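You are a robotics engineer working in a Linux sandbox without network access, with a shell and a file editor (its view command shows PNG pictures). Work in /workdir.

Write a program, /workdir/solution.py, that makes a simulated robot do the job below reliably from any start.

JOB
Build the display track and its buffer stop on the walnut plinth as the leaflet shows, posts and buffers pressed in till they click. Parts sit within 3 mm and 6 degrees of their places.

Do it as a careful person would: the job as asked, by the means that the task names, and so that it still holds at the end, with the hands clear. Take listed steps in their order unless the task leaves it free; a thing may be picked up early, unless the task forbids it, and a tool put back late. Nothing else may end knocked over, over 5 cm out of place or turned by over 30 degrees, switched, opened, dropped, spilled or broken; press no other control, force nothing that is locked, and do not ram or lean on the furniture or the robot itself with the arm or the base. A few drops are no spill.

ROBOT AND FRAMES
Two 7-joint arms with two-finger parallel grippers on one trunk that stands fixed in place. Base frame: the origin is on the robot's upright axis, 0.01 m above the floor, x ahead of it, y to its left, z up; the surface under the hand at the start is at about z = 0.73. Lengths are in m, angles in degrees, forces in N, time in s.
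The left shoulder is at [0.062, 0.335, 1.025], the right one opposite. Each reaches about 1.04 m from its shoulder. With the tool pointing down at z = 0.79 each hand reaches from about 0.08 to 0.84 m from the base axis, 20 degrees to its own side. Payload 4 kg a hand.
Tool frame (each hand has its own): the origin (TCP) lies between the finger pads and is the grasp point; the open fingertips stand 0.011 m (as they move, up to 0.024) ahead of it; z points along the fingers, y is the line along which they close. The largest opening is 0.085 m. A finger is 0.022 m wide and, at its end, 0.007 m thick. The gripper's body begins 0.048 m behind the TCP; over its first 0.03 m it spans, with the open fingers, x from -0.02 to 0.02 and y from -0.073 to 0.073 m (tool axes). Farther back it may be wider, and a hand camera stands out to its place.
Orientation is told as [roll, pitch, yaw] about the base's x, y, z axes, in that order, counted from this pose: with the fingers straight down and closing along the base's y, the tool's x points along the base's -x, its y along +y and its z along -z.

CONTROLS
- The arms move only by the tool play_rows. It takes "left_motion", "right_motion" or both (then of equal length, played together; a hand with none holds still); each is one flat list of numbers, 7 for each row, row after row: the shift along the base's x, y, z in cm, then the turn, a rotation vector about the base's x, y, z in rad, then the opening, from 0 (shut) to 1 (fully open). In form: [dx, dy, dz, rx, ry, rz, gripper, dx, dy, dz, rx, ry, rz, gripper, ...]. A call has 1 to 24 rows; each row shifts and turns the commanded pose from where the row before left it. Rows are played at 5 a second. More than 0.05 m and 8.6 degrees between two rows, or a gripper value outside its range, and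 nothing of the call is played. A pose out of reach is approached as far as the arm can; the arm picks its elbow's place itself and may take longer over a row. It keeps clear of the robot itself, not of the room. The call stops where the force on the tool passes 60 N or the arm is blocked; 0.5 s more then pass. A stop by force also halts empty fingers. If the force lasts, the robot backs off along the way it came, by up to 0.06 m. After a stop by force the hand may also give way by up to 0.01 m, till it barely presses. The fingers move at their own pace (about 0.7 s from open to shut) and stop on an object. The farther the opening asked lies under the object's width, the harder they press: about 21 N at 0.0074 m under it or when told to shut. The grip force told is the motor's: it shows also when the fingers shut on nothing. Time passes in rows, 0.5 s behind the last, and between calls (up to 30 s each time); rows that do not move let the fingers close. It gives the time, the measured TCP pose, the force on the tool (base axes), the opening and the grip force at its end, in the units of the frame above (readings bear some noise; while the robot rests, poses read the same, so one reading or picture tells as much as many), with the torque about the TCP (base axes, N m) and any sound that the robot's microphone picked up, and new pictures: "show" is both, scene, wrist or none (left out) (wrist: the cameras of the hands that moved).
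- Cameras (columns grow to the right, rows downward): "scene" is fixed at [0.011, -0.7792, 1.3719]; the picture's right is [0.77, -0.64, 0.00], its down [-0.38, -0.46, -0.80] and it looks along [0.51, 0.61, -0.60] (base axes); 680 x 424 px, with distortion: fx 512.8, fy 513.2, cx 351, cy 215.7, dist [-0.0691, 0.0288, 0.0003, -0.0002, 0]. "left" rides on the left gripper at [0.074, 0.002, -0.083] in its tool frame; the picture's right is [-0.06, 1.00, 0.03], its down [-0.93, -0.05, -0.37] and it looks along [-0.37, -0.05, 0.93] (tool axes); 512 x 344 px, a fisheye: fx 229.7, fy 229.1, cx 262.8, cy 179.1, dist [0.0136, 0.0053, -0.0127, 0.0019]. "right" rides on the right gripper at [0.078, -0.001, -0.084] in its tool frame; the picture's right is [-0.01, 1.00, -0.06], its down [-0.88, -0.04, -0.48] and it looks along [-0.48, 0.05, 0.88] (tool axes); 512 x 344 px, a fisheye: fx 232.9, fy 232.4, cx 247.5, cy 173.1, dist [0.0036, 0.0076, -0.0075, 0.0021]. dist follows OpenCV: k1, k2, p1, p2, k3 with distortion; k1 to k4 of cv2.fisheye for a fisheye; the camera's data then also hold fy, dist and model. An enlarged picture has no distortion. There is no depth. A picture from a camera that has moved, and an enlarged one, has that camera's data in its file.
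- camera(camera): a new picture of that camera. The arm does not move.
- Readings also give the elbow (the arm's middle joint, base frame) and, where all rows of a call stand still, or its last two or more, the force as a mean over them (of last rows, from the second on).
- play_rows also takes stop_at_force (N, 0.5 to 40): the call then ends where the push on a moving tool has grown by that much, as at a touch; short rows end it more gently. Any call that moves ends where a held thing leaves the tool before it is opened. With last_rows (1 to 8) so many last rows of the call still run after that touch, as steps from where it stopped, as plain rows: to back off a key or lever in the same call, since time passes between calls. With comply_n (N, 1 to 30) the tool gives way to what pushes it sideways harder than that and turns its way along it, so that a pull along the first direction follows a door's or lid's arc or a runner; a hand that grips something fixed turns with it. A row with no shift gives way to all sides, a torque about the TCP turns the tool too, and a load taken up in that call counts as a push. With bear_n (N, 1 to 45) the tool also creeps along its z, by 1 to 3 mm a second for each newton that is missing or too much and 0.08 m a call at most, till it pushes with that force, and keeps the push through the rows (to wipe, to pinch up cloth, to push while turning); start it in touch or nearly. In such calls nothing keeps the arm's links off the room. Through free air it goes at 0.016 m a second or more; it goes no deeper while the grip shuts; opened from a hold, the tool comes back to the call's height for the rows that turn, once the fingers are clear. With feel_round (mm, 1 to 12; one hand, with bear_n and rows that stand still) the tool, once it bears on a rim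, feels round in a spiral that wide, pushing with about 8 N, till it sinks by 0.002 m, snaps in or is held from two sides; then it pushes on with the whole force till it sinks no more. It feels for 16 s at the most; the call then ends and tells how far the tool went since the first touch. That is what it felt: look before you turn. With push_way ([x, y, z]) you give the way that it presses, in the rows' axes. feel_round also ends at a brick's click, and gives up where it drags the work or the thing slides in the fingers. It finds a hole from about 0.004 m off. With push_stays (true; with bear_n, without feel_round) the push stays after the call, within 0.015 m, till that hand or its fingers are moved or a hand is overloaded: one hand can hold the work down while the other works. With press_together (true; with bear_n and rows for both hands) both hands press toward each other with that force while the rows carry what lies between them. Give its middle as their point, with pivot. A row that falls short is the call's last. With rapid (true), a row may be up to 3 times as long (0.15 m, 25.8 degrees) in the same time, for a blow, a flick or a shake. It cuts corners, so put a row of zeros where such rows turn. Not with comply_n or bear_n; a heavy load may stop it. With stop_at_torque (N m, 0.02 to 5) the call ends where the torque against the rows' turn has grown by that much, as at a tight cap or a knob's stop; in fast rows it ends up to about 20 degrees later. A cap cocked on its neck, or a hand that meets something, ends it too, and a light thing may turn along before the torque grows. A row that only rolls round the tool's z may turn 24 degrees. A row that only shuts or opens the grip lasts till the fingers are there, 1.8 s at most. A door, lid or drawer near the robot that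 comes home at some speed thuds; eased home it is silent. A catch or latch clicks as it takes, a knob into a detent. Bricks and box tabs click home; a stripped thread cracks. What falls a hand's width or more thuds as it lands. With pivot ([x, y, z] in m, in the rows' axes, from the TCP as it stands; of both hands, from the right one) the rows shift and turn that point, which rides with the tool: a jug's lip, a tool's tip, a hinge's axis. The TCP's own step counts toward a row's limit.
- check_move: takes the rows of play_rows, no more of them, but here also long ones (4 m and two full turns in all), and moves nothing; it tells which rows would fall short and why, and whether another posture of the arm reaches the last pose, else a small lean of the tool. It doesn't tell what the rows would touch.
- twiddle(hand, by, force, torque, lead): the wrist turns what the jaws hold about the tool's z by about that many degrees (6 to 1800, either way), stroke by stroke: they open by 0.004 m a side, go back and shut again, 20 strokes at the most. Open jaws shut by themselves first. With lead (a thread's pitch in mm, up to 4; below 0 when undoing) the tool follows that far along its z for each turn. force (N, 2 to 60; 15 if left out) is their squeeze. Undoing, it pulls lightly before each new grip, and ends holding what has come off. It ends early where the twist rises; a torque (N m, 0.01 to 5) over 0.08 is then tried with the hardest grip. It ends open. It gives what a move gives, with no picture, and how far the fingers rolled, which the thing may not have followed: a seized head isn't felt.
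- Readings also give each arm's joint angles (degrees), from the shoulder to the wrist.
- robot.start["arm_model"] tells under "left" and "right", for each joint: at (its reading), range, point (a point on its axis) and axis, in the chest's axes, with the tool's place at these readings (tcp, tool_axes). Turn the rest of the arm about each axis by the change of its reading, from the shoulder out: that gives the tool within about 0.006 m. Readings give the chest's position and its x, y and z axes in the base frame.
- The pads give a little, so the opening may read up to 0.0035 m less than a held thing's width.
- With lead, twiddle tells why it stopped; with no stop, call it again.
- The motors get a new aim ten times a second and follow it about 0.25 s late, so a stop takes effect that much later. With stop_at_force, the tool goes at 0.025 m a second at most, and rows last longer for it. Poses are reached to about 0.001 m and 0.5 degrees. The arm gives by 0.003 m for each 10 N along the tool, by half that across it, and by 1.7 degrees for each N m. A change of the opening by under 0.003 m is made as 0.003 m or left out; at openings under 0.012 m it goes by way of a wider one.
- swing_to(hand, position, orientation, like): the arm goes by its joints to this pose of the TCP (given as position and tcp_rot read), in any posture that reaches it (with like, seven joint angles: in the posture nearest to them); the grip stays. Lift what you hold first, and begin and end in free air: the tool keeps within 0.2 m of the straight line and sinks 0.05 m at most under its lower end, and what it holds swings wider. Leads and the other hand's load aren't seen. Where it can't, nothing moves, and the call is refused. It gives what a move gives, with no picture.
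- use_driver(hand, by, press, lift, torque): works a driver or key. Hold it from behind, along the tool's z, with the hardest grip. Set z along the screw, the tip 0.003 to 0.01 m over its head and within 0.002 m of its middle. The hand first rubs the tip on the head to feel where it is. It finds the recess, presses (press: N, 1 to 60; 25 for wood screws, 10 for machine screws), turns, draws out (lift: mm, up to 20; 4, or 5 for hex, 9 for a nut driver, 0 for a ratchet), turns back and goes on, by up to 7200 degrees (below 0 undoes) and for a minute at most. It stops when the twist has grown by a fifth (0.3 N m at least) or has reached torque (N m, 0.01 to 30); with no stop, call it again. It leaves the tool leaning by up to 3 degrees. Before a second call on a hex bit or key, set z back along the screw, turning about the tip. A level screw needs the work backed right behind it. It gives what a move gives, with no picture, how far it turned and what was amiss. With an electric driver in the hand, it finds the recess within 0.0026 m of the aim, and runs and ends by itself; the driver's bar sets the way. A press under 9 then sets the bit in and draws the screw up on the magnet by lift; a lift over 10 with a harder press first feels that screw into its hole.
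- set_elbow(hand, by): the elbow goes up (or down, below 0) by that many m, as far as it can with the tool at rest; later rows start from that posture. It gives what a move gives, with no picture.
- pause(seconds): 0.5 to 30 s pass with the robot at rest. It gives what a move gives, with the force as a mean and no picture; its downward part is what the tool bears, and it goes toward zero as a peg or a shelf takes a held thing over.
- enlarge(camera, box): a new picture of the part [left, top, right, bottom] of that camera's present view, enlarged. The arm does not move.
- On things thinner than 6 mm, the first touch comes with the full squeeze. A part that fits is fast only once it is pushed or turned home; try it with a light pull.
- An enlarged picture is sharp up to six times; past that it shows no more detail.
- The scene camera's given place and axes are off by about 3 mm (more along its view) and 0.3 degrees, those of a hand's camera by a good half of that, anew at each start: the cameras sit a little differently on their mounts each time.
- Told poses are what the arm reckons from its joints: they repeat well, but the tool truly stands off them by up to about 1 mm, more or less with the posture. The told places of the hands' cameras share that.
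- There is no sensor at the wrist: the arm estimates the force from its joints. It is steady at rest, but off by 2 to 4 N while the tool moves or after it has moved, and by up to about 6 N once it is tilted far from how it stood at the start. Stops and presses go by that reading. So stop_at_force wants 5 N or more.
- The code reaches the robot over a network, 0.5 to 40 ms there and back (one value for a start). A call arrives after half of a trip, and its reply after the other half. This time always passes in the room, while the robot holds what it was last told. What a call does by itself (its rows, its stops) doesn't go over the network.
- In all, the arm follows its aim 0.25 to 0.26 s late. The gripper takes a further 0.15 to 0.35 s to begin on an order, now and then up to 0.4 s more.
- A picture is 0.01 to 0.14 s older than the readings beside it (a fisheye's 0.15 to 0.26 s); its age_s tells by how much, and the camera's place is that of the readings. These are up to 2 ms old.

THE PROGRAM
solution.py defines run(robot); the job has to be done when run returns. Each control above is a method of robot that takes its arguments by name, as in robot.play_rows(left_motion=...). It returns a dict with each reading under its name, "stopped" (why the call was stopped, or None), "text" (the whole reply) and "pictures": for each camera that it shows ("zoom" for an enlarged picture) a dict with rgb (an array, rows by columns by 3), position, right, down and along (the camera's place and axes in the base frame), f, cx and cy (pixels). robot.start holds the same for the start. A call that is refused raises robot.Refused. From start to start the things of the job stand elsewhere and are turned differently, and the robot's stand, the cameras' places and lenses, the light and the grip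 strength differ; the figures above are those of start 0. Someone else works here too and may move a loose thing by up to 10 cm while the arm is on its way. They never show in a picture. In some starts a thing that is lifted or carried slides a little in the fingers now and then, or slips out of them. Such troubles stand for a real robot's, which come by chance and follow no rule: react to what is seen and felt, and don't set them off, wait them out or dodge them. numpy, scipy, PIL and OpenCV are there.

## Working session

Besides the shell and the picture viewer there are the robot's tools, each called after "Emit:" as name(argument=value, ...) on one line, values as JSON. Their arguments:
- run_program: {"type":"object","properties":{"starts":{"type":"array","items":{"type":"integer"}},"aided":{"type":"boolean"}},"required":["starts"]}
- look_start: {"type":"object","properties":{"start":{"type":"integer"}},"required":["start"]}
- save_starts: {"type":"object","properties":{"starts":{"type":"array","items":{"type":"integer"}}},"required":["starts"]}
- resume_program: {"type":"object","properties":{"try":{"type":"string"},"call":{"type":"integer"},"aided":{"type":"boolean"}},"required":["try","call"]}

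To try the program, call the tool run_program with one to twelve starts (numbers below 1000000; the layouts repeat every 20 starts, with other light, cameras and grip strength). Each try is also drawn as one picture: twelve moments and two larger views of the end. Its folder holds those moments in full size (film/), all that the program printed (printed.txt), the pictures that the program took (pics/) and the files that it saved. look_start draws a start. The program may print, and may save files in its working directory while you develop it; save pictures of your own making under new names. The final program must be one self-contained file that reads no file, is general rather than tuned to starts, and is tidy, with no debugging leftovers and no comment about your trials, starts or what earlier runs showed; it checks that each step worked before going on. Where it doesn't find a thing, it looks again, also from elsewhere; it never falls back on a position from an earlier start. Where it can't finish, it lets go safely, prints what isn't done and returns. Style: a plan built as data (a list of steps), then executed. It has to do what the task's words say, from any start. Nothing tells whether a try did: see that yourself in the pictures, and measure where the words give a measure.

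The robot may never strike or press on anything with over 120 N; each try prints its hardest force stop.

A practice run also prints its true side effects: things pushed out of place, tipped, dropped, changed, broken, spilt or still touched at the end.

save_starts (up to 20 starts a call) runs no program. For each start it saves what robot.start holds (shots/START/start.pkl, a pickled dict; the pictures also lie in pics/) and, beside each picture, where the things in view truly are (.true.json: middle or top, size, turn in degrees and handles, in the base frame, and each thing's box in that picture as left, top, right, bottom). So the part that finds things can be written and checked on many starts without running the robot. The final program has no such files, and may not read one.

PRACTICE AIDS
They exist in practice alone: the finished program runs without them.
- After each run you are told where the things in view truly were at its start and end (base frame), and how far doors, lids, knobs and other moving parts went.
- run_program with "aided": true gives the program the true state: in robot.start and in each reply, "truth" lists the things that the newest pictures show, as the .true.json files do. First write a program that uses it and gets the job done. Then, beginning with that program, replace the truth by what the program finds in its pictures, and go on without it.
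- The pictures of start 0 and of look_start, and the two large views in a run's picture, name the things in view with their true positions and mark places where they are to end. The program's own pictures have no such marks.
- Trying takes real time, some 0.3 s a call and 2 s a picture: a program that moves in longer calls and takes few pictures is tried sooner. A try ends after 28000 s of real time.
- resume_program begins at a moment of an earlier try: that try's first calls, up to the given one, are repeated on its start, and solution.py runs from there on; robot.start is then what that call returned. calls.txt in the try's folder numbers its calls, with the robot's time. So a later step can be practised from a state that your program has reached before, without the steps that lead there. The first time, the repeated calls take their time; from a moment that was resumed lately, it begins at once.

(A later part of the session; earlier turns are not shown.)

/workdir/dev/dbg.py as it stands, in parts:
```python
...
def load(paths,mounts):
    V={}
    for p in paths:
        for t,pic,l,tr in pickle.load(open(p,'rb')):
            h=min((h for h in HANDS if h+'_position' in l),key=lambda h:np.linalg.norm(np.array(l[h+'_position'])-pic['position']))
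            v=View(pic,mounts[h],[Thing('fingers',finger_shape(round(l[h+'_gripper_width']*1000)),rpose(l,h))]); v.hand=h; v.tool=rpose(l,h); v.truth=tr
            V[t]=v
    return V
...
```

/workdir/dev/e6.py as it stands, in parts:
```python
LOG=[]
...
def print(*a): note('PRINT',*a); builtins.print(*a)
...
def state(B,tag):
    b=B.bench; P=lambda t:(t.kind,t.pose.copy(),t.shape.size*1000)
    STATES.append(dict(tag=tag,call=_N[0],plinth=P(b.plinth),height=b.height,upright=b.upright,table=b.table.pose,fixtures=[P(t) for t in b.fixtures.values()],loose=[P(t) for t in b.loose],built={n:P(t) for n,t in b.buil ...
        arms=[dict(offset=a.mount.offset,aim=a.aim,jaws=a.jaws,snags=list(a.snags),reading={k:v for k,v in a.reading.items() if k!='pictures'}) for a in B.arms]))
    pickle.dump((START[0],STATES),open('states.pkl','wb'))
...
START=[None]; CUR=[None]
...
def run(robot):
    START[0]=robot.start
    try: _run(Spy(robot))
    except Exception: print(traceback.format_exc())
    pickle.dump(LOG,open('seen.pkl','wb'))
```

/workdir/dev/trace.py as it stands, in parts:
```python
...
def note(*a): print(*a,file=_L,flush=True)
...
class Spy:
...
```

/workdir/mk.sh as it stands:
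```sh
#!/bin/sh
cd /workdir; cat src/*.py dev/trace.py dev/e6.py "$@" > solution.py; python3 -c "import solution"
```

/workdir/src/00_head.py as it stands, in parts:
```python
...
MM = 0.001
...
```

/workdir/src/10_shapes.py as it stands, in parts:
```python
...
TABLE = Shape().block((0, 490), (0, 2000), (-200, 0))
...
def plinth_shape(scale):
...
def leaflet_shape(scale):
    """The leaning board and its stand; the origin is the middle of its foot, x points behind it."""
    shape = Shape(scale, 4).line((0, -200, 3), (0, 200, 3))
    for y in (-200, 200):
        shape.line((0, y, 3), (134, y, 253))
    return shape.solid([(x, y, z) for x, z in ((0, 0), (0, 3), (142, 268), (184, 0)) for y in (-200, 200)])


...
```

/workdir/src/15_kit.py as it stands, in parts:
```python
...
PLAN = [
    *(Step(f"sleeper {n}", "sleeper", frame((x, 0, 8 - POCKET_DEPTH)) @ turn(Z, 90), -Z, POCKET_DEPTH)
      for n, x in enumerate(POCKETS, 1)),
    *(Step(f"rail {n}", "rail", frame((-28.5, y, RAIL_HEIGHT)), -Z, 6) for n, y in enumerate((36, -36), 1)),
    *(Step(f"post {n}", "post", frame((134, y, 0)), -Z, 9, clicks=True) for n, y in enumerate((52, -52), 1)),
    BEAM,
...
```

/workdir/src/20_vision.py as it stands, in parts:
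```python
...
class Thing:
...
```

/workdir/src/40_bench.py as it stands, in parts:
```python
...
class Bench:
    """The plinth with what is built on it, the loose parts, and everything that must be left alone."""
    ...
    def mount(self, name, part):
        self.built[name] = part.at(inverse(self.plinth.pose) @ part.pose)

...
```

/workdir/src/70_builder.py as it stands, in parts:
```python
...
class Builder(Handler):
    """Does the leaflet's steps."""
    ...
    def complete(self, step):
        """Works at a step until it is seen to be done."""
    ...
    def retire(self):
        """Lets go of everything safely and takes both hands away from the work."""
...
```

Emit:
run_program(starts=[100,101,103,107])

```text
start 100: the program crashed; ended at 2 s after 1 calls; force stops 0; side effects: none; picture: runs/013_start100/film.png
truly, at the start (base frame, m): walnut track plinth middle [0.501, -0.116, 0.741], turned -98.0 degrees; oak sleeper middle [0.406, 0.111, 0.738], turned -100.0 degrees; oak sleeper middle [0.481, 0.221, 0.738], turned -37.0 degrees; oak sleeper middle [0.532, 0.307, 0.738], turned 94.0 degrees; oak sleeper middle [0.369, 0.214, 0.738], turned 47.0 degrees; oak sleeper middle [0.399, 0.285, 0.738], turned 75.0 degrees; oak sleeper middle [0.722, 0.139, 0.738], turned 98.0 degrees; black rail middle [0.365, -0.056, 0.746], turned -98.0 degrees; black rail middle [0.404, -0.067, 0.746], turned -98.0 degrees; red stop beam middle [0.385, -0.459, 0.737], turned -43.0 degrees; brass stop lantern middle [0.708, -0.365, 0.75], turned -35.0 degrees; buffer stop post middle [0.49, -0.368, 0.777], turned 78.0 degrees; buffer stop post middle [0.547, -0.38, 0.777], turned 78.0 degrees; black buffer middle [0.443, -0.333, 0.738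], turned -47.0 degrees; black buffer middle [0.333, -0.277, 0.739], turned -115.0 degrees; buffer parts holder middle [0.512, -0.403, 0.738], turned -102.0 degrees
truly, at the end (base frame, m): walnut track plinth middle [0.501, -0.116, 0.741], turned -98.0 degrees; oak sleeper middle [0.406, 0.111, 0.738], turned -100.0 degrees; oak sleeper middle [0.481, 0.221, 0.738], turned -37.0 degrees; oak sleeper middle [0.532, 0.307, 0.738], turned 94.0 degrees; oak sleeper middle [0.369, 0.214, 0.738], turned 47.0 degrees; oak sleeper middle [0.399, 0.285, 0.738], turned 75.0 degrees; oak sleeper middle [0.722, 0.139, 0.738], turned 98.0 degrees; black rail middle [0.365, -0.056, 0.746], turned -98.0 degrees; black rail middle [0.404, -0.067, 0.746], turned -98.0 degrees; red stop beam middle [0.385, -0.459, 0.737], turned -43.0 degrees; brass stop lantern middle [0.708, -0.365, 0.75], turned -35.0 degrees; buffer stop post middle [0.49, -0.368, 0.777], turned 78.0 degrees; buffer stop post middle [0.547, -0.38, 0.777], turned 78.0 degrees; black buffer middle [0.443, -0.333, 0.738], turned -47.0 degrees; black buffer middle [0.333, -0.277, 0.739], turned -115.0 degrees; buffer parts holder middle [0.512, -0.403, 0.738], turned -102.0 degrees
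                ~^^^^^^^^
  File "solution.py", line 1753, in survey
    views = self.get_bearings(*overview)
  File "solution.py", line 1674, in get_bearings
    arm.swing(frame((x, y * arm.side, 1.06)) @ turn(Y, -lean) @ FINGERS_DOWN)
    ~~~~~~~~~^^^^^^^^^^^^^^^^^^^^^^^^^^^^^^^^^^^^^^^^^^^^^^^^^^^^^^^^^^^^^^^^
  File "solution.py", line 933, in swing
    self.reading = self.call("swing_to", hand=self.hand, position=pose[:3, 3].tolist(), orientation=tilt.tolist(), **like)
                   ~~~~~~~~~^^^^^^^^^^^^^^^^^^^^^^^^^^^^^^^^^^^^^^^^^^^^^^^^^^^^^^^^^^^^^^^^^^^^^^^^^^^^^^^^^^^^^^^^^^^^^^
  File "solution.py", line 870, in call
    reply = getattr(self.robot, control)(**arguments)
  File "solution.py", line 2177, in f
    note(f"  #{_N[0]} t{r['time_s']:.0f} {h[0]} n{len(m)} d{m[:,:3].sum(0)*10} {o or ''} -> {np.array(r[h+'_position'])*1000} F{np.array(r[h+'_contact_force'])} w{r[h+'_gripper_width']*1000:.1f} g{r[h+'_grip_force']} J7 {r[h+'_joint angles'][6]} | {' '.join(extra).replace('the force on the tool changed by as much as was asked; the commanded pose now lies on the row','FORCE')[:330]}")
    ~~~~^^^^^^^^^^^^^^^^^^^^^^^^^^^^^^^^^^^^^^^^^^^^^^^^^^^^^^^^^^^^^^^^^^^^^^^^^^^^^^^^^^^^^^^^^^^^^^^^^^^^^^^^^^^^^^^^^^^^^^^^^^^^^^^^^^^^^^^^^^^^^^^^^^^^^^^^^^^^^^^^^^^^^^^^^^^^^^^^^^^^^^^^^^^^^^^^^^^^^^^^^^^^^^^^^^^^^^^^^^^^^^^^^^^^^^^^^^^^^^^^^^^^^^^^^^^^^^^^^^^^^^^^^^^^^^^^^^^^^^^^^^^^^^^^^^^^^^^^^^^^^^^^^^^^^^^^^^^^^^^^^^^^^^^^^^^^^^^^^^^^^^^^^^^^^^^^^^^^^^^^^^^^^^^^^^^^^^^^^^
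  File "solution.py", line 2164, in note
    def note(*a): print(*a,file=_L,flush=True)
                  ~~~~~^^^^^^^^^^^^^^^^^^^^^^^
TypeError: print() got an unexpected keyword argument 'file'

During handling of the above exception, another exception occurred:

Traceback (most recent call last):
  File "solution.py", line 2248, in run
    except Exception: print(traceback.format_exc())
                      ~~~~~^^^^^^^^^^^^^^^^^^^^^^^^
  File "solution.py", line 2218, in print
    def print(*a): note('PRINT',*a); builtins.print(*a)
                   ~~~~^^^^^^^^^^^^
  File "solution.py", line 2164, in note
    def note(*a): print(*a,file=_L,flush=True)
                  ~~~~~^^^^^^^^^^^^^^^^^^^^^^^
TypeError: print() got an unexpected keyword argument 'file'

start 101: the program crashed; ended at 17 s after 1 calls; force stops 0; side effects: none; picture: runs/013_start101/film.png
truly, at the start (base frame, m): walnut track plinth middle [0.439, 0.038, 0.744], turned -78.0 degrees; oak sleeper middle [0.538, 0.383, 0.742], turned 32.0 degrees; oak sleeper middle [0.309, 0.286, 0.742], turned -125.0 degrees; oak sleeper middle [0.279, 0.472, 0.742], turned 73.0 degrees; oak sleeper middle [0.396, 0.41, 0.742], turned -7.0 degrees; oak sleeper middle [0.523, 0.463, 0.742], turned 89.0 degrees; oak sleeper middle [0.455, 0.282, 0.742], turned 39.0 degrees; black rail middle [0.3, 0.04, 0.749], turned -73.0 degrees; black rail middle [0.334, 0.051, 0.749], turned -73.0 degrees; red stop beam middle [0.412, -0.31, 0.741], turned 15.0 degrees; brass stop lantern middle [0.339, -0.108, 0.752], turned -72.0 degrees; buffer stop post middle [0.52, -0.215, 0.777], turned 101.0 degrees; buffer stop post middle [0.573, -0.205, 0.777], turned 101.0 degrees; black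 buffer middle [0.435, -0.178, 0.742], turned -110.0 degrees; black buffer middle [0.63, -0.301, 0.742], turned 161.0 degrees; buffer parts holder middle [0.552, -0.236, 0.742], turned -79.0 degrees
truly, at the end (base frame, m): walnut track plinth middle [0.439, 0.038, 0.744], turned -78.0 degrees; oak sleeper middle [0.538, 0.383, 0.742], turned 32.0 degrees; oak sleeper middle [0.309, 0.286, 0.742], turned -125.0 degrees; oak sleeper middle [0.279, 0.472, 0.742], turned 73.0 degrees; oak sleeper middle [0.396, 0.41, 0.742], turned -7.0 degrees; oak sleeper middle [0.523, 0.463, 0.742], turned 89.0 degrees; oak sleeper middle [0.455, 0.282, 0.742], turned 39.0 degrees; black rail middle [0.3, 0.04, 0.749], turned -73.0 degrees; black rail middle [0.334, 0.051, 0.749], turned -73.0 degrees; red stop beam middle [0.412, -0.31, 0.741], turned 15.0 degrees; brass stop lantern middle [0.339, -0.108, 0.752], turned -72.0 degrees; buffer stop post middle [0.52, -0.215, 0.777], turned 101.0 degrees; buffer stop post middle [0.573, -0.205, 0.777], turned 101.0 degrees; black buffer middle [0.435, -0.178, 0.742], turned -110.0 degrees; black buffer middle [0.63, -0.301, 0.742], turned 161.0 degrees; buffer parts holder middle [0.552, -0.236, 0.742], turned -79.0 degrees
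                ~^^^^^^^^
  File "solution.py", line 1753, in survey
    views = self.get_bearings(*overview)
  File "solution.py", line 1674, in get_bearings
    arm.swing(frame((x, y * arm.side, 1.06)) @ turn(Y, -lean) @ FINGERS_DOWN)
    ~~~~~~~~~^^^^^^^^^^^^^^^^^^^^^^^^^^^^^^^^^^^^^^^^^^^^^^^^^^^^^^^^^^^^^^^^
  File "solution.py", line 933, in swing
    self.reading = self.call("swing_to", hand=self.hand, position=pose[:3, 3].tolist(), orientation=tilt.tolist(), **like)
                   ~~~~~~~~~^^^^^^^^^^^^^^^^^^^^^^^^^^^^^^^^^^^^^^^^^^^^^^^^^^^^^^^^^^^^^^^^^^^^^^^^^^^^^^^^^^^^^^^^^^^^^^
  File "solution.py", line 870, in call
    reply = getattr(self.robot, control)(**arguments)
  File "solution.py", line 2177, in f
    note(f"  #{_N[0]} t{r['time_s']:.0f} {h[0]} n{len(m)} d{m[:,:3].sum(0)*10} {o or ''} -> {np.array(r[h+'_position'])*1000} F{np.array(r[h+'_contact_force'])} w{r[h+'_gripper_width']*1000:.1f} g{r[h+'_grip_force']} J7 {r[h+'_joint angles'][6]} | {' '.join(extra).replace('the force on the tool changed by as much as was asked; the commanded pose now lies on the row','FORCE')[:330]}")
    ~~~~^^^^^^^^^^^^^^^^^^^^^^^^^^^^^^^^^^^^^^^^^^^^^^^^^^^^^^^^^^^^^^^^^^^^^^^^^^^^^^^^^^^^^^^^^^^^^^^^^^^^^^^^^^^^^^^^^^^^^^^^^^^^^^^^^^^^^^^^^^^^^^^^^^^^^^^^^^^^^^^^^^^^^^^^^^^^^^^^^^^^^^^^^^^^^^^^^^^^^^^^^^^^^^^^^^^^^^^^^^^^^^^^^^^^^^^^^^^^^^^^^^^^^^^^^^^^^^^^^^^^^^^^^^^^^^^^^^^^^^^^^^^^^^^^^^^^^^^^^^^^^^^^^^^^^^^^^^^^^^^^^^^^^^^^^^^^^^^^^^^^^^^^^^^^^^^^^^^^^^^^^^^^^^^^^^^^^^^^^^
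  File "solution.py", line 2164, in note
    def note(*a): print(*a,file=_L,flush=True)
                  ~~~~~^^^^^^^^^^^^^^^^^^^^^^^
TypeError: print() got an unexpected keyword argument 'file'

During handling of the above exception, another exception occurred:

Traceback (most recent call last):
  File "solution.py", line 2248, in run
    except Exception: print(traceback.format_exc())
                      ~~~~~^^^^^^^^^^^^^^^^^^^^^^^^
  File "solution.py", line 2218, in print
    def print(*a): note('PRINT',*a); builtins.print(*a)
                   ~~~~^^^^^^^^^^^^
  File "solution.py", line 2164, in note
    def note(*a): print(*a,file=_L,flush=True)
                  ~~~~~^^^^^^^^^^^^^^^^^^^^^^^
TypeError: print() got an unexpected keyword argument 'file'

start 103: the program crashed; ended at 16 s after 1 calls; force stops 0; side effects: none; picture: runs/013_start103/film.png
truly, at the start (base frame, m): walnut track plinth middle [0.582, 0.114, 0.744], turned -83.0 degrees; oak sleeper middle [0.532, 0.519, 0.742], turned 2.0 degrees; oak sleeper middle [0.621, 0.555, 0.742], turned -174.0 degrees; oak sleeper middle [0.662, 0.502, 0.742], turned 9.0 degrees; oak sleeper middle [0.75, 0.331, 0.742], turned -86.0 degrees; oak sleeper middle [0.527, 0.382, 0.742], turned -50.0 degrees; oak sleeper middle [0.417, 0.497, 0.742], turned -9.0 degrees; black rail middle [0.419, 0.079, 0.749], turned -85.0 degrees; black rail middle [0.457, 0.082, 0.749], turned -85.0 degrees; red stop beam middle [0.454, -0.252, 0.741], turned -46.0 degrees; brass stop lantern middle [0.705, -0.296, 0.752], turned -145.0 degrees; buffer stop post middle [0.631, -0.16, 0.779], turned 76.0 degrees; buffer stop post middle [0.686, -0.173, 0.779], turned 76.0 degrees; black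 buffer middle [0.549, -0.26, 0.742], turned 152.0 degrees; black buffer middle [0.513, -0.134, 0.742], turned 88.0 degrees; grooved rail holder middle [0.438, 0.081, 0.74], turned -85.0 degrees
truly, at the end (base frame, m): walnut track plinth middle [0.582, 0.114, 0.744], turned -83.0 degrees; oak sleeper middle [0.532, 0.519, 0.742], turned 2.0 degrees; oak sleeper middle [0.621, 0.555, 0.742], turned -174.0 degrees; oak sleeper middle [0.662, 0.502, 0.742], turned 9.0 degrees; oak sleeper middle [0.75, 0.331, 0.742], turned -86.0 degrees; oak sleeper middle [0.527, 0.382, 0.742], turned -50.0 degrees; oak sleeper middle [0.417, 0.497, 0.742], turned -9.0 degrees; black rail middle [0.419, 0.079, 0.749], turned -85.0 degrees; black rail middle [0.457, 0.082, 0.749], turned -85.0 degrees; red stop beam middle [0.454, -0.252, 0.741], turned -46.0 degrees; brass stop lantern middle [0.705, -0.296, 0.752], turned -145.0 degrees; buffer stop post middle [0.631, -0.16, 0.779], turned 76.0 degrees; buffer stop post middle [0.686, -0.173, 0.779], turned 76.0 degrees; black buffer middle [0.549, -0.26, 0.742], turned 152.0 degrees; black buffer middle [0.513, -0.134, 0.742], turned 88.0 degrees; grooved rail holder middle [0.438, 0.081, 0.74], turned -85.0 degrees
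                ~^^^^^^^^
  File "solution.py", line 1753, in survey
    views = self.get_bearings(*overview)
  File "solution.py", line 1674, in get_bearings
    arm.swing(frame((x, y * arm.side, 1.06)) @ turn(Y, -lean) @ FINGERS_DOWN)
    ~~~~~~~~~^^^^^^^^^^^^^^^^^^^^^^^^^^^^^^^^^^^^^^^^^^^^^^^^^^^^^^^^^^^^^^^^
  File "solution.py", line 933, in swing
    self.reading = self.call("swing_to", hand=self.hand, position=pose[:3, 3].tolist(), orientation=tilt.tolist(), **like)
                   ~~~~~~~~~^^^^^^^^^^^^^^^^^^^^^^^^^^^^^^^^^^^^^^^^^^^^^^^^^^^^^^^^^^^^^^^^^^^^^^^^^^^^^^^^^^^^^^^^^^^^^^
  File "solution.py", line 870, in call
    reply = getattr(self.robot, control)(**arguments)
  File "solution.py", line 2177, in f
    note(f"  #{_N[0]} t{r['time_s']:.0f} {h[0]} n{len(m)} d{m[:,:3].sum(0)*10} {o or ''} -> {np.array(r[h+'_position'])*1000} F{np.array(r[h+'_contact_force'])} w{r[h+'_gripper_width']*1000:.1f} g{r[h+'_grip_force']} J7 {r[h+'_joint angles'][6]} | {' '.join(extra).replace('the force on the tool changed by as much as was asked; the commanded pose now lies on the row','FORCE')[:330]}")
    ~~~~^^^^^^^^^^^^^^^^^^^^^^^^^^^^^^^^^^^^^^^^^^^^^^^^^^^^^^^^^^^^^^^^^^^^^^^^^^^^^^^^^^^^^^^^^^^^^^^^^^^^^^^^^^^^^^^^^^^^^^^^^^^^^^^^^^^^^^^^^^^^^^^^^^^^^^^^^^^^^^^^^^^^^^^^^^^^^^^^^^^^^^^^^^^^^^^^^^^^^^^^^^^^^^^^^^^^^^^^^^^^^^^^^^^^^^^^^^^^^^^^^^^^^^^^^^^^^^^^^^^^^^^^^^^^^^^^^^^^^^^^^^^^^^^^^^^^^^^^^^^^^^^^^^^^^^^^^^^^^^^^^^^^^^^^^^^^^^^^^^^^^^^^^^^^^^^^^^^^^^^^^^^^^^^^^^^^^^^^^^
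  File "solution.py", line 2164, in note
    def note(*a): print(*a,file=_L,flush=True)
                  ~~~~~^^^^^^^^^^^^^^^^^^^^^^^
TypeError: print() got an unexpected keyword argument 'file'

During handling of the above exception, another exception occurred:

Traceback (most recent call last):
  File "solution.py", line 2248, in run
    except Exception: print(traceback.format_exc())
                      ~~~~~^^^^^^^^^^^^^^^^^^^^^^^^
  File "solution.py", line 2218, in print
    def print(*a): note('PRINT',*a); builtins.print(*a)
                   ~~~~^^^^^^^^^^^^
  File "solution.py", line 2164, in note
    def note(*a): print(*a,file=_L,flush=True)
                  ~~~~~^^^^^^^^^^^^^^^^^^^^^^^
TypeError: print() got an unexpected keyword argument 'file'

start 107: the program crashed; ended at 17 s after 1 calls; force stops 0; side effects: none; picture: runs/013_start107/film.png
truly, at the start (base frame, m): walnut track plinth middle [0.581, 0.1, 0.749], turned -89.0 degrees; oak sleeper middle [0.507, 0.563, 0.747], turned 53.0 degrees; oak sleeper middle [0.448, 0.332, 0.747], turned -79.0 degrees; oak sleeper middle [0.541, 0.413, 0.747], turned -92.0 degrees; oak sleeper middle [0.597, 0.345, 0.747], turned -68.0 degrees; oak sleeper middle [0.712, 0.508, 0.747], turned -166.0 degrees; oak sleeper middle [0.432, 0.403, 0.747], turned 141.0 degrees; black rail middle [0.436, 0.055, 0.754], turned -86.0 degrees; black rail middle [0.476, 0.058, 0.754], turned -86.0 degrees; red stop beam middle [0.632, -0.319, 0.746], turned -1.0 degrees; brass stop lantern middle [0.512, -0.13, 0.758], turned -164.0 degrees; buffer stop post middle [0.622, -0.173, 0.785], turned 103.0 degrees; buffer stop post middle [0.679, -0.16, 0.785], turned 103.0 degrees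; black buffer middle [0.728, -0.114, 0.747], turned 149.0 degrees; black buffer middle [0.605, -0.091, 0.747], turned 94.0 degrees; buffer parts holder middle [0.657, -0.195, 0.747], turned -77.0 degrees
truly, at the end (base frame, m): walnut track plinth middle [0.581, 0.1, 0.749], turned -89.0 degrees; oak sleeper middle [0.507, 0.563, 0.747], turned 53.0 degrees; oak sleeper middle [0.448, 0.332, 0.747], turned -79.0 degrees; oak sleeper middle [0.541, 0.413, 0.747], turned -92.0 degrees; oak sleeper middle [0.597, 0.345, 0.747], turned -68.0 degrees; oak sleeper middle [0.712, 0.508, 0.747], turned -166.0 degrees; oak sleeper middle [0.432, 0.403, 0.747], turned 141.0 degrees; black rail middle [0.436, 0.055, 0.754], turned -86.0 degrees; black rail middle [0.476, 0.058, 0.754], turned -86.0 degrees; red stop beam middle [0.632, -0.319, 0.746], turned -1.0 degrees; brass stop lantern middle [0.512, -0.13, 0.758], turned -164.0 degrees; buffer stop post middle [0.622, -0.173, 0.785], turned 103.0 degrees; buffer stop post middle [0.679, -0.16, 0.785], turned 103.0 degrees; black buffer middle [0.728, -0.114, 0.747], turned 149.0 degrees; black buffer middle [0.605, -0.091, 0.747], turned 94.0 degrees; buffer parts holder middle [0.657, -0.195, 0.747], turned -77.0 degrees
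                ~^^^^^^^^
  File "solution.py", line 1753, in survey
    views = self.get_bearings(*overview)
  File "solution.py", line 1674, in get_bearings
    arm.swing(frame((x, y * arm.side, 1.06)) @ turn(Y, -lean) @ FINGERS_DOWN)
    ~~~~~~~~~^^^^^^^^^^^^^^^^^^^^^^^^^^^^^^^^^^^^^^^^^^^^^^^^^^^^^^^^^^^^^^^^
  File "solution.py", line 933, in swing
    self.reading = self.call("swing_to", hand=self.hand, position=pose[:3, 3].tolist(), orientation=tilt.tolist(), **like)
                   ~~~~~~~~~^^^^^^^^^^^^^^^^^^^^^^^^^^^^^^^^^^^^^^^^^^^^^^^^^^^^^^^^^^^^^^^^^^^^^^^^^^^^^^^^^^^^^^^^^^^^^^
  File "solution.py", line 870, in call
    reply = getattr(self.robot, control)(**arguments)
  File "solution.py", line 2177, in f
    note(f"  #{_N[0]} t{r['time_s']:.0f} {h[0]} n{len(m)} d{m[:,:3].sum(0)*10} {o or ''} -> {np.array(r[h+'_position'])*1000} F{np.array(r[h+'_contact_force'])} w{r[h+'_gripper_width']*1000:.1f} g{r[h+'_grip_force']} J7 {r[h+'_joint angles'][6]} | {' '.join(extra).replace('the force on the tool changed by as much as was asked; the commanded pose now lies on the row','FORCE')[:330]}")
    ~~~~^^^^^^^^^^^^^^^^^^^^^^^^^^^^^^^^^^^^^^^^^^^^^^^^^^^^^^^^^^^^^^^^^^^^^^^^^^^^^^^^^^^^^^^^^^^^^^^^^^^^^^^^^^^^^^^^^^^^^^^^^^^^^^^^^^^^^^^^^^^^^^^^^^^^^^^^^^^^^^^^^^^^^^^^^^^^^^^^^^^^^^^^^^^^^^^^^^^^^^^^^^^^^^^^^^^^^^^^^^^^^^^^^^^^^^^^^^^^^^^^^^^^^^^^^^^^^^^^^^^^^^^^^^^^^^^^^^^^^^^^^^^^^^^^^^^^^^^^^^^^^^^^^^^^^^^^^^^^^^^^^^^^^^^^^^^^^^^^^^^^^^^^^^^^^^^^^^^^^^^^^^^^^^^^^^^^^^^^^^
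  File "solution.py", line 2164, in note
    def note(*a): print(*a,file=_L,flush=True)
                  ~~~~~^^^^^^^^^^^^^^^^^^^^^^^
TypeError: print() got an unexpected keyword argument 'file'

During handling of the above exception, another exception occurred:

Traceback (most recent call last):
  File "solution.py", line 2248, in run
    except Exception: print(traceback.format_exc())
                      ~~~~~^^^^^^^^^^^^^^^^^^^^^^^^
  File "solution.py", line 2218, in print
    def print(*a): note('PRINT',*a); builtins.print(*a)
                   ~~~~^^^^^^^^^^^^
  File "solution.py", line 2164, in note
    def note(*a): print(*a,file=_L,flush=True)
                  ~~~~~^^^^^^^^^^^^^^^^^^^^^^^
TypeError: print() got an unexpected keyword argument 'file'
```

```bash
cd /workdir && sed -i 's/^def note(\*a): print(/import builtins\ndef note(*a): builtins.print(/' dev/trace.py && sed -i 's/except Exception: print(traceback.format_exc())/except Exception as e: note(traceback.format_exc()); print("CRASH",repr(e)[:200])/' dev/e6.py && cat >> dev/e6.py <<'E'
def restore(B,S):
    SH=lambda k,s:(leaflet_shape(s) if k=='leaflet' else b.shapes[k])
    k,P,s=S['plinth']; b=B.bench=Bench(Thing(k,plinth_shape(s),P),s); T=lambda e:Thing(e[0],SH(e[0],e[2]),e[1])
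    b.height,b.upright,b.table=S['height'],S['upright'],Thing('table',TABLE,S['table'])
    b.fixtures={e[0]:T(e) for e in S['fixtures']}; b.loose=[T(e) for e in S['loose']]; b.built={n:T(e) for n,e in S['built'].items()}; b.last_seen=S['last']
    for a,e in zip(B.arms,S['arms']):
        a.mount.offset,a.mount.doubt,a.aim,a.jaws,a.snags,a.reading=e['offset'],.7*MM,e['aim'],e['jaws'],e['snags'],e['reading']
    return b
def resumed(robot,d,n):
    start,states=pickle.load(open(f'/workdir/runs/{d}/states.pkl','rb')); S=states[n]
    r=Spy(robot); r.start=START[0]=start; B=Builder(r); restore(B,S); _N[0]=S['call']
    return B,PLAN[[s.name for s in PLAN].index(S['tag']):]
E
cat > res.sh <<'E'
#!/bin/sh
# res.sh RUNDIR STATE NSTEPS [extra python before]
cat > /tmp/res.py <<X
def run(robot):
    B,steps=resumed(robot,'$1',$2)
    try:
        ${4:-pass}
        for s in steps[:$3]: B.complete(s)
        B.retire()
    except Exception as e: note(traceback.format_exc()); print("CRASH",repr(e)[:200])
    pickle.dump(LOG,open('seen.pkl','wb'))
X
/workdir/mk.sh /tmp/res.py
E
chmod +x res.sh; ./mk.sh
```

```text
(no output)
```

Emit:
run_program(starts=[100])

```text
start 100: the program ran to its end; ended at 2175 s after 956 calls; force stops 0; side effects: none; picture: runs/014_start100/film.png
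truly, at the start (base frame, m): walnut track plinth middle [0.501, -0.116, 0.741], turned -98.0 degrees; oak sleeper middle [0.406, 0.111, 0.738], turned -100.0 degrees; oak sleeper middle [0.481, 0.221, 0.738], turned -37.0 degrees; oak sleeper middle [0.532, 0.307, 0.738], turned 94.0 degrees; oak sleeper middle [0.369, 0.214, 0.738], turned 47.0 degrees; oak sleeper middle [0.399, 0.285, 0.738], turned 75.0 degrees; oak sleeper middle [0.722, 0.139, 0.738], turned 98.0 degrees; black rail middle [0.365, -0.056, 0.746], turned -98.0 degrees; black rail middle [0.404, -0.067, 0.746], turned -98.0 degrees; red stop beam middle [0.385, -0.459, 0.737], turned -43.0 degrees; brass stop lantern middle [0.708, -0.365, 0.75], turned -35.0 degrees; buffer stop post middle [0.49, -0.368, 0.777], turned 78.0 degrees; buffer stop post middle [0.547, -0.38, 0.777], turned 78.0 degrees; black buffer middle [0.443, -0.333, 0.738], turned -47.0 degrees; black buffer middle [0.333, -0.277, 0.739], turned -115.0 degrees; buffer parts holder middle [0.512, -0.403, 0.738], turned -102.0 degrees
truly, at the end (base frame, m): walnut track plinth middle [0.502, -0.118, 0.741], turned -99.0 degrees; oak sleeper middle [0.524, 0.028, 0.754], turned -99.0 degrees; oak sleeper middle [0.474, 0.182, 0.738], turned -90.0 degrees; oak sleeper middle [0.51, -0.064, 0.754], turned -99.0 degrees; oak sleeper middle [0.503, -0.11, 0.754], turned 82.0 degrees; oak sleeper middle [0.517, -0.017, 0.754], turned 81.0 degrees; oak sleeper middle [0.496, -0.155, 0.754], turned -99.0 degrees; black rail middle [0.365, -0.056, 0.746], turned -98.0 degrees; black rail middle [0.404, -0.067, 0.746], turned -98.0 degrees; red stop beam middle [0.385, -0.459, 0.737], turned -43.0 degrees; brass stop lantern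 middle [0.708, -0.365, 0.75], turned -35.0 degrees; buffer stop post middle [0.49, -0.368, 0.777], turned 78.0 degrees; buffer stop post middle [0.547, -0.38, 0.777], turned 78.0 degrees; black buffer middle [0.443, -0.333, 0.738], turned -47.0 degrees; black buffer middle [0.333, -0.277, 0.739], turned -115.0 degrees; walnut piston crosshead middle [0.373, 0.586, 0.751], turned -60.0 degrees
sleeper 6: no sleeper could be taken the right way
sleeper 6: no sleeper could be taken the right way
sleeper 6: no sleeper could be taken the right way
sleeper 6: no sleeper could be taken the right way
sleeper 6: no sleeper could be taken the right way
sleeper 6: no sleeper could be taken the right way
Stopped: sleeper 6 failed 6 times. Not done: sleeper 6, rail 1, rail 2, post 1, post 2, beam, buffer 1, buffer 2, lantern.
```

```bash
cd /workdir && grep -vE "^(  #|cal|leaflet|plinth|lined|J )" runs/014_start100/trace.txt | cut -c1-190 | awk '/STEP sleeper 5/{p=1} p' | head -40; grep ^STEP runs/014_start100/trace.txt | head -7
```

```text
STEP sleeper 5 call 166 state 4 cpu 40 missing {}
PLAN sleeper at [723.51 136.72 736.73] up [-0.   -0.02  1.  ] left lean 1 c24 -> left lean 0 c22  
  fit29 sleeper 0.76 moved [-1.13  2.09  1.59] [ 0.56 -0.31  0.04]
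  fit30 sleeper 0.76 moved [0.28 0.48 0.36] [-0.07 -0.3  -0.23]
  fit31 work 0.75 moved [ 0.56  0.39 -0.05] [0.1  0.15 0.03]
  fit32 sleeper 0.74 moved [ 0.12 -0.28 -0.09] [-0.01 -0.09  0.05]
  fit33 work 0.65 moved [-0.01  0.09  0.39] [ 0.22  0.4  -0.11]
missing 0.5497306459918433
  fit34 work 0.68 moved [ 0.13 -0.09 -0.36] [0.1  0.18 0.03]
  fit35 sleeper 0.77 moved [0.2  0.27 0.62] [-0.06 -0.2  -0.08]
seen sleeper 5 [0.37 0.41 1.3 ] [ 0.17 -0.68 -0.22] short 0.0 off 2.1
STEP sleeper 6 call 187 state 5 cpu 42 missing {}
PLAN sleeper at [480.96 219.95 736.79] up [ 0.    0.01 -1.  ] left lean 1 c0 -> left lean 0 c0  STOP [474.82 183.64 738.03] [180.   0.   0.]
  fit36 sleeper 0.84 moved [-0.02  0.09  0.6 ] [-0.21  0.34 -0.06]
  fit37 sleeper 0.75 moved [ 0.06 -0.12  0.53] [-0.12  0.11  0.08]
FOUND state 6
PLAN sleeper at [475.47 182.94 736.84] up [ 0.01 -0.   -1.  ] left lean 1 c0 -> left lean 0 c0  STOP [474.82 183.64 738.03] [180.   0.   0.]
  fit38 sleeper 0.86 moved [ 0.17 -0.28  0.11] [-0.04  0.51  0.06]
  fit39 sleeper 0.74 moved [ 0.7  -0.16  0.39] [ 0.   -0.28 -0.14]
FOUND state 7
PLAN sleeper at [473.81 183.45 737.18] up [ 0. -0. -1.] left lean 0 c0 -> left lean 0 c0  STOP [474.82 183.64 738.03] [180.   0.   0.]
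  fit40 sleeper 0.85 moved [1.31 0.18 0.16] [-0.1   0.09  0.04]
  fit41 sleeper 0.75 moved [ 0.47  0.55 -0.06] [-0.02 -0.2  -0.1 ]
FOUND state 8
PLAN sleeper at [473.97 182.59 736.96] up [ 0.01 -0.   -1.  ] left lean 1 c0 -> left lean 0 c0  STOP [474.82 183.64 738.03] [180.   0.   0.]
  fit42 sleeper 0.85 moved [1.64 0.57 0.33] [-0.11  0.22  0.07]
  fit43 sleeper 0.74 moved [-0.07 -0.28  0.01] [ 0.01 -0.07 -0.07]
FOUND state 9
PLAN sleeper at [473.56 183.   736.92] up [ 0.01 -0.   -1.  ] left lean 1 c0 -> left lean 0 c0  STOP [474.82 183.64 738.03] [180.   0.   0.]
  fit44 sleeper 0.85 moved [1.36 0.29 0.23] [-0.07  0.37  0.04]
  fit45 sleeper 0.75 moved [0.37 0.08 0.53] [-0.   -0.35 -0.03]
FOUND state 10
PLAN sleeper at [473.05 183.56 737.06] up [ 0.01 -0.   -1.  ] left lean 0 c0 -> left lean 0 c0  STOP [474.82 183.64 738.03] [180.   0.   0.]
  fit46 sleeper 0.83 moved [1.25 0.4  0.24] [-0.07  0.19  0.04]
  fit47 sleeper 0.74 moved [0.83 0.02 0.32] [-0.   -0.27  0.03]
PRINT sleeper 6: no sleeper could be taken the right way
  fit48 work 0.69 moved [-1.84 -0.87 -1.52] [-0.05 -0.06 -0.08]
STEP sleeper 6 call 310 state 11 cpu 177 missing {'sleeper': 1}
FOUND state 12
PLAN sleeper at [473.66 183.82 736.74] up [ 0.02 -0.   -1.  ] left lean 1 c0 -> left lean 0 c0  STOP [474.79 182.71 738.03] [180.   0.   0.]
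STEP sleeper 1 call 83 state 0 cpu 28 missing {}
STEP sleeper 2 call 102 state 1 cpu 32 missing {}
STEP sleeper 3 call 124 state 2 cpu 36 missing {}
STEP sleeper 4 call 147 state 3 cpu 38 missing {}
STEP sleeper 5 call 166 state 4 cpu 40 missing {}
STEP sleeper 6 call 187 state 5 cpu 42 missing {}
STEP sleeper 6 call 310 state 11 cpu 177 missing {'sleeper': 1}
```

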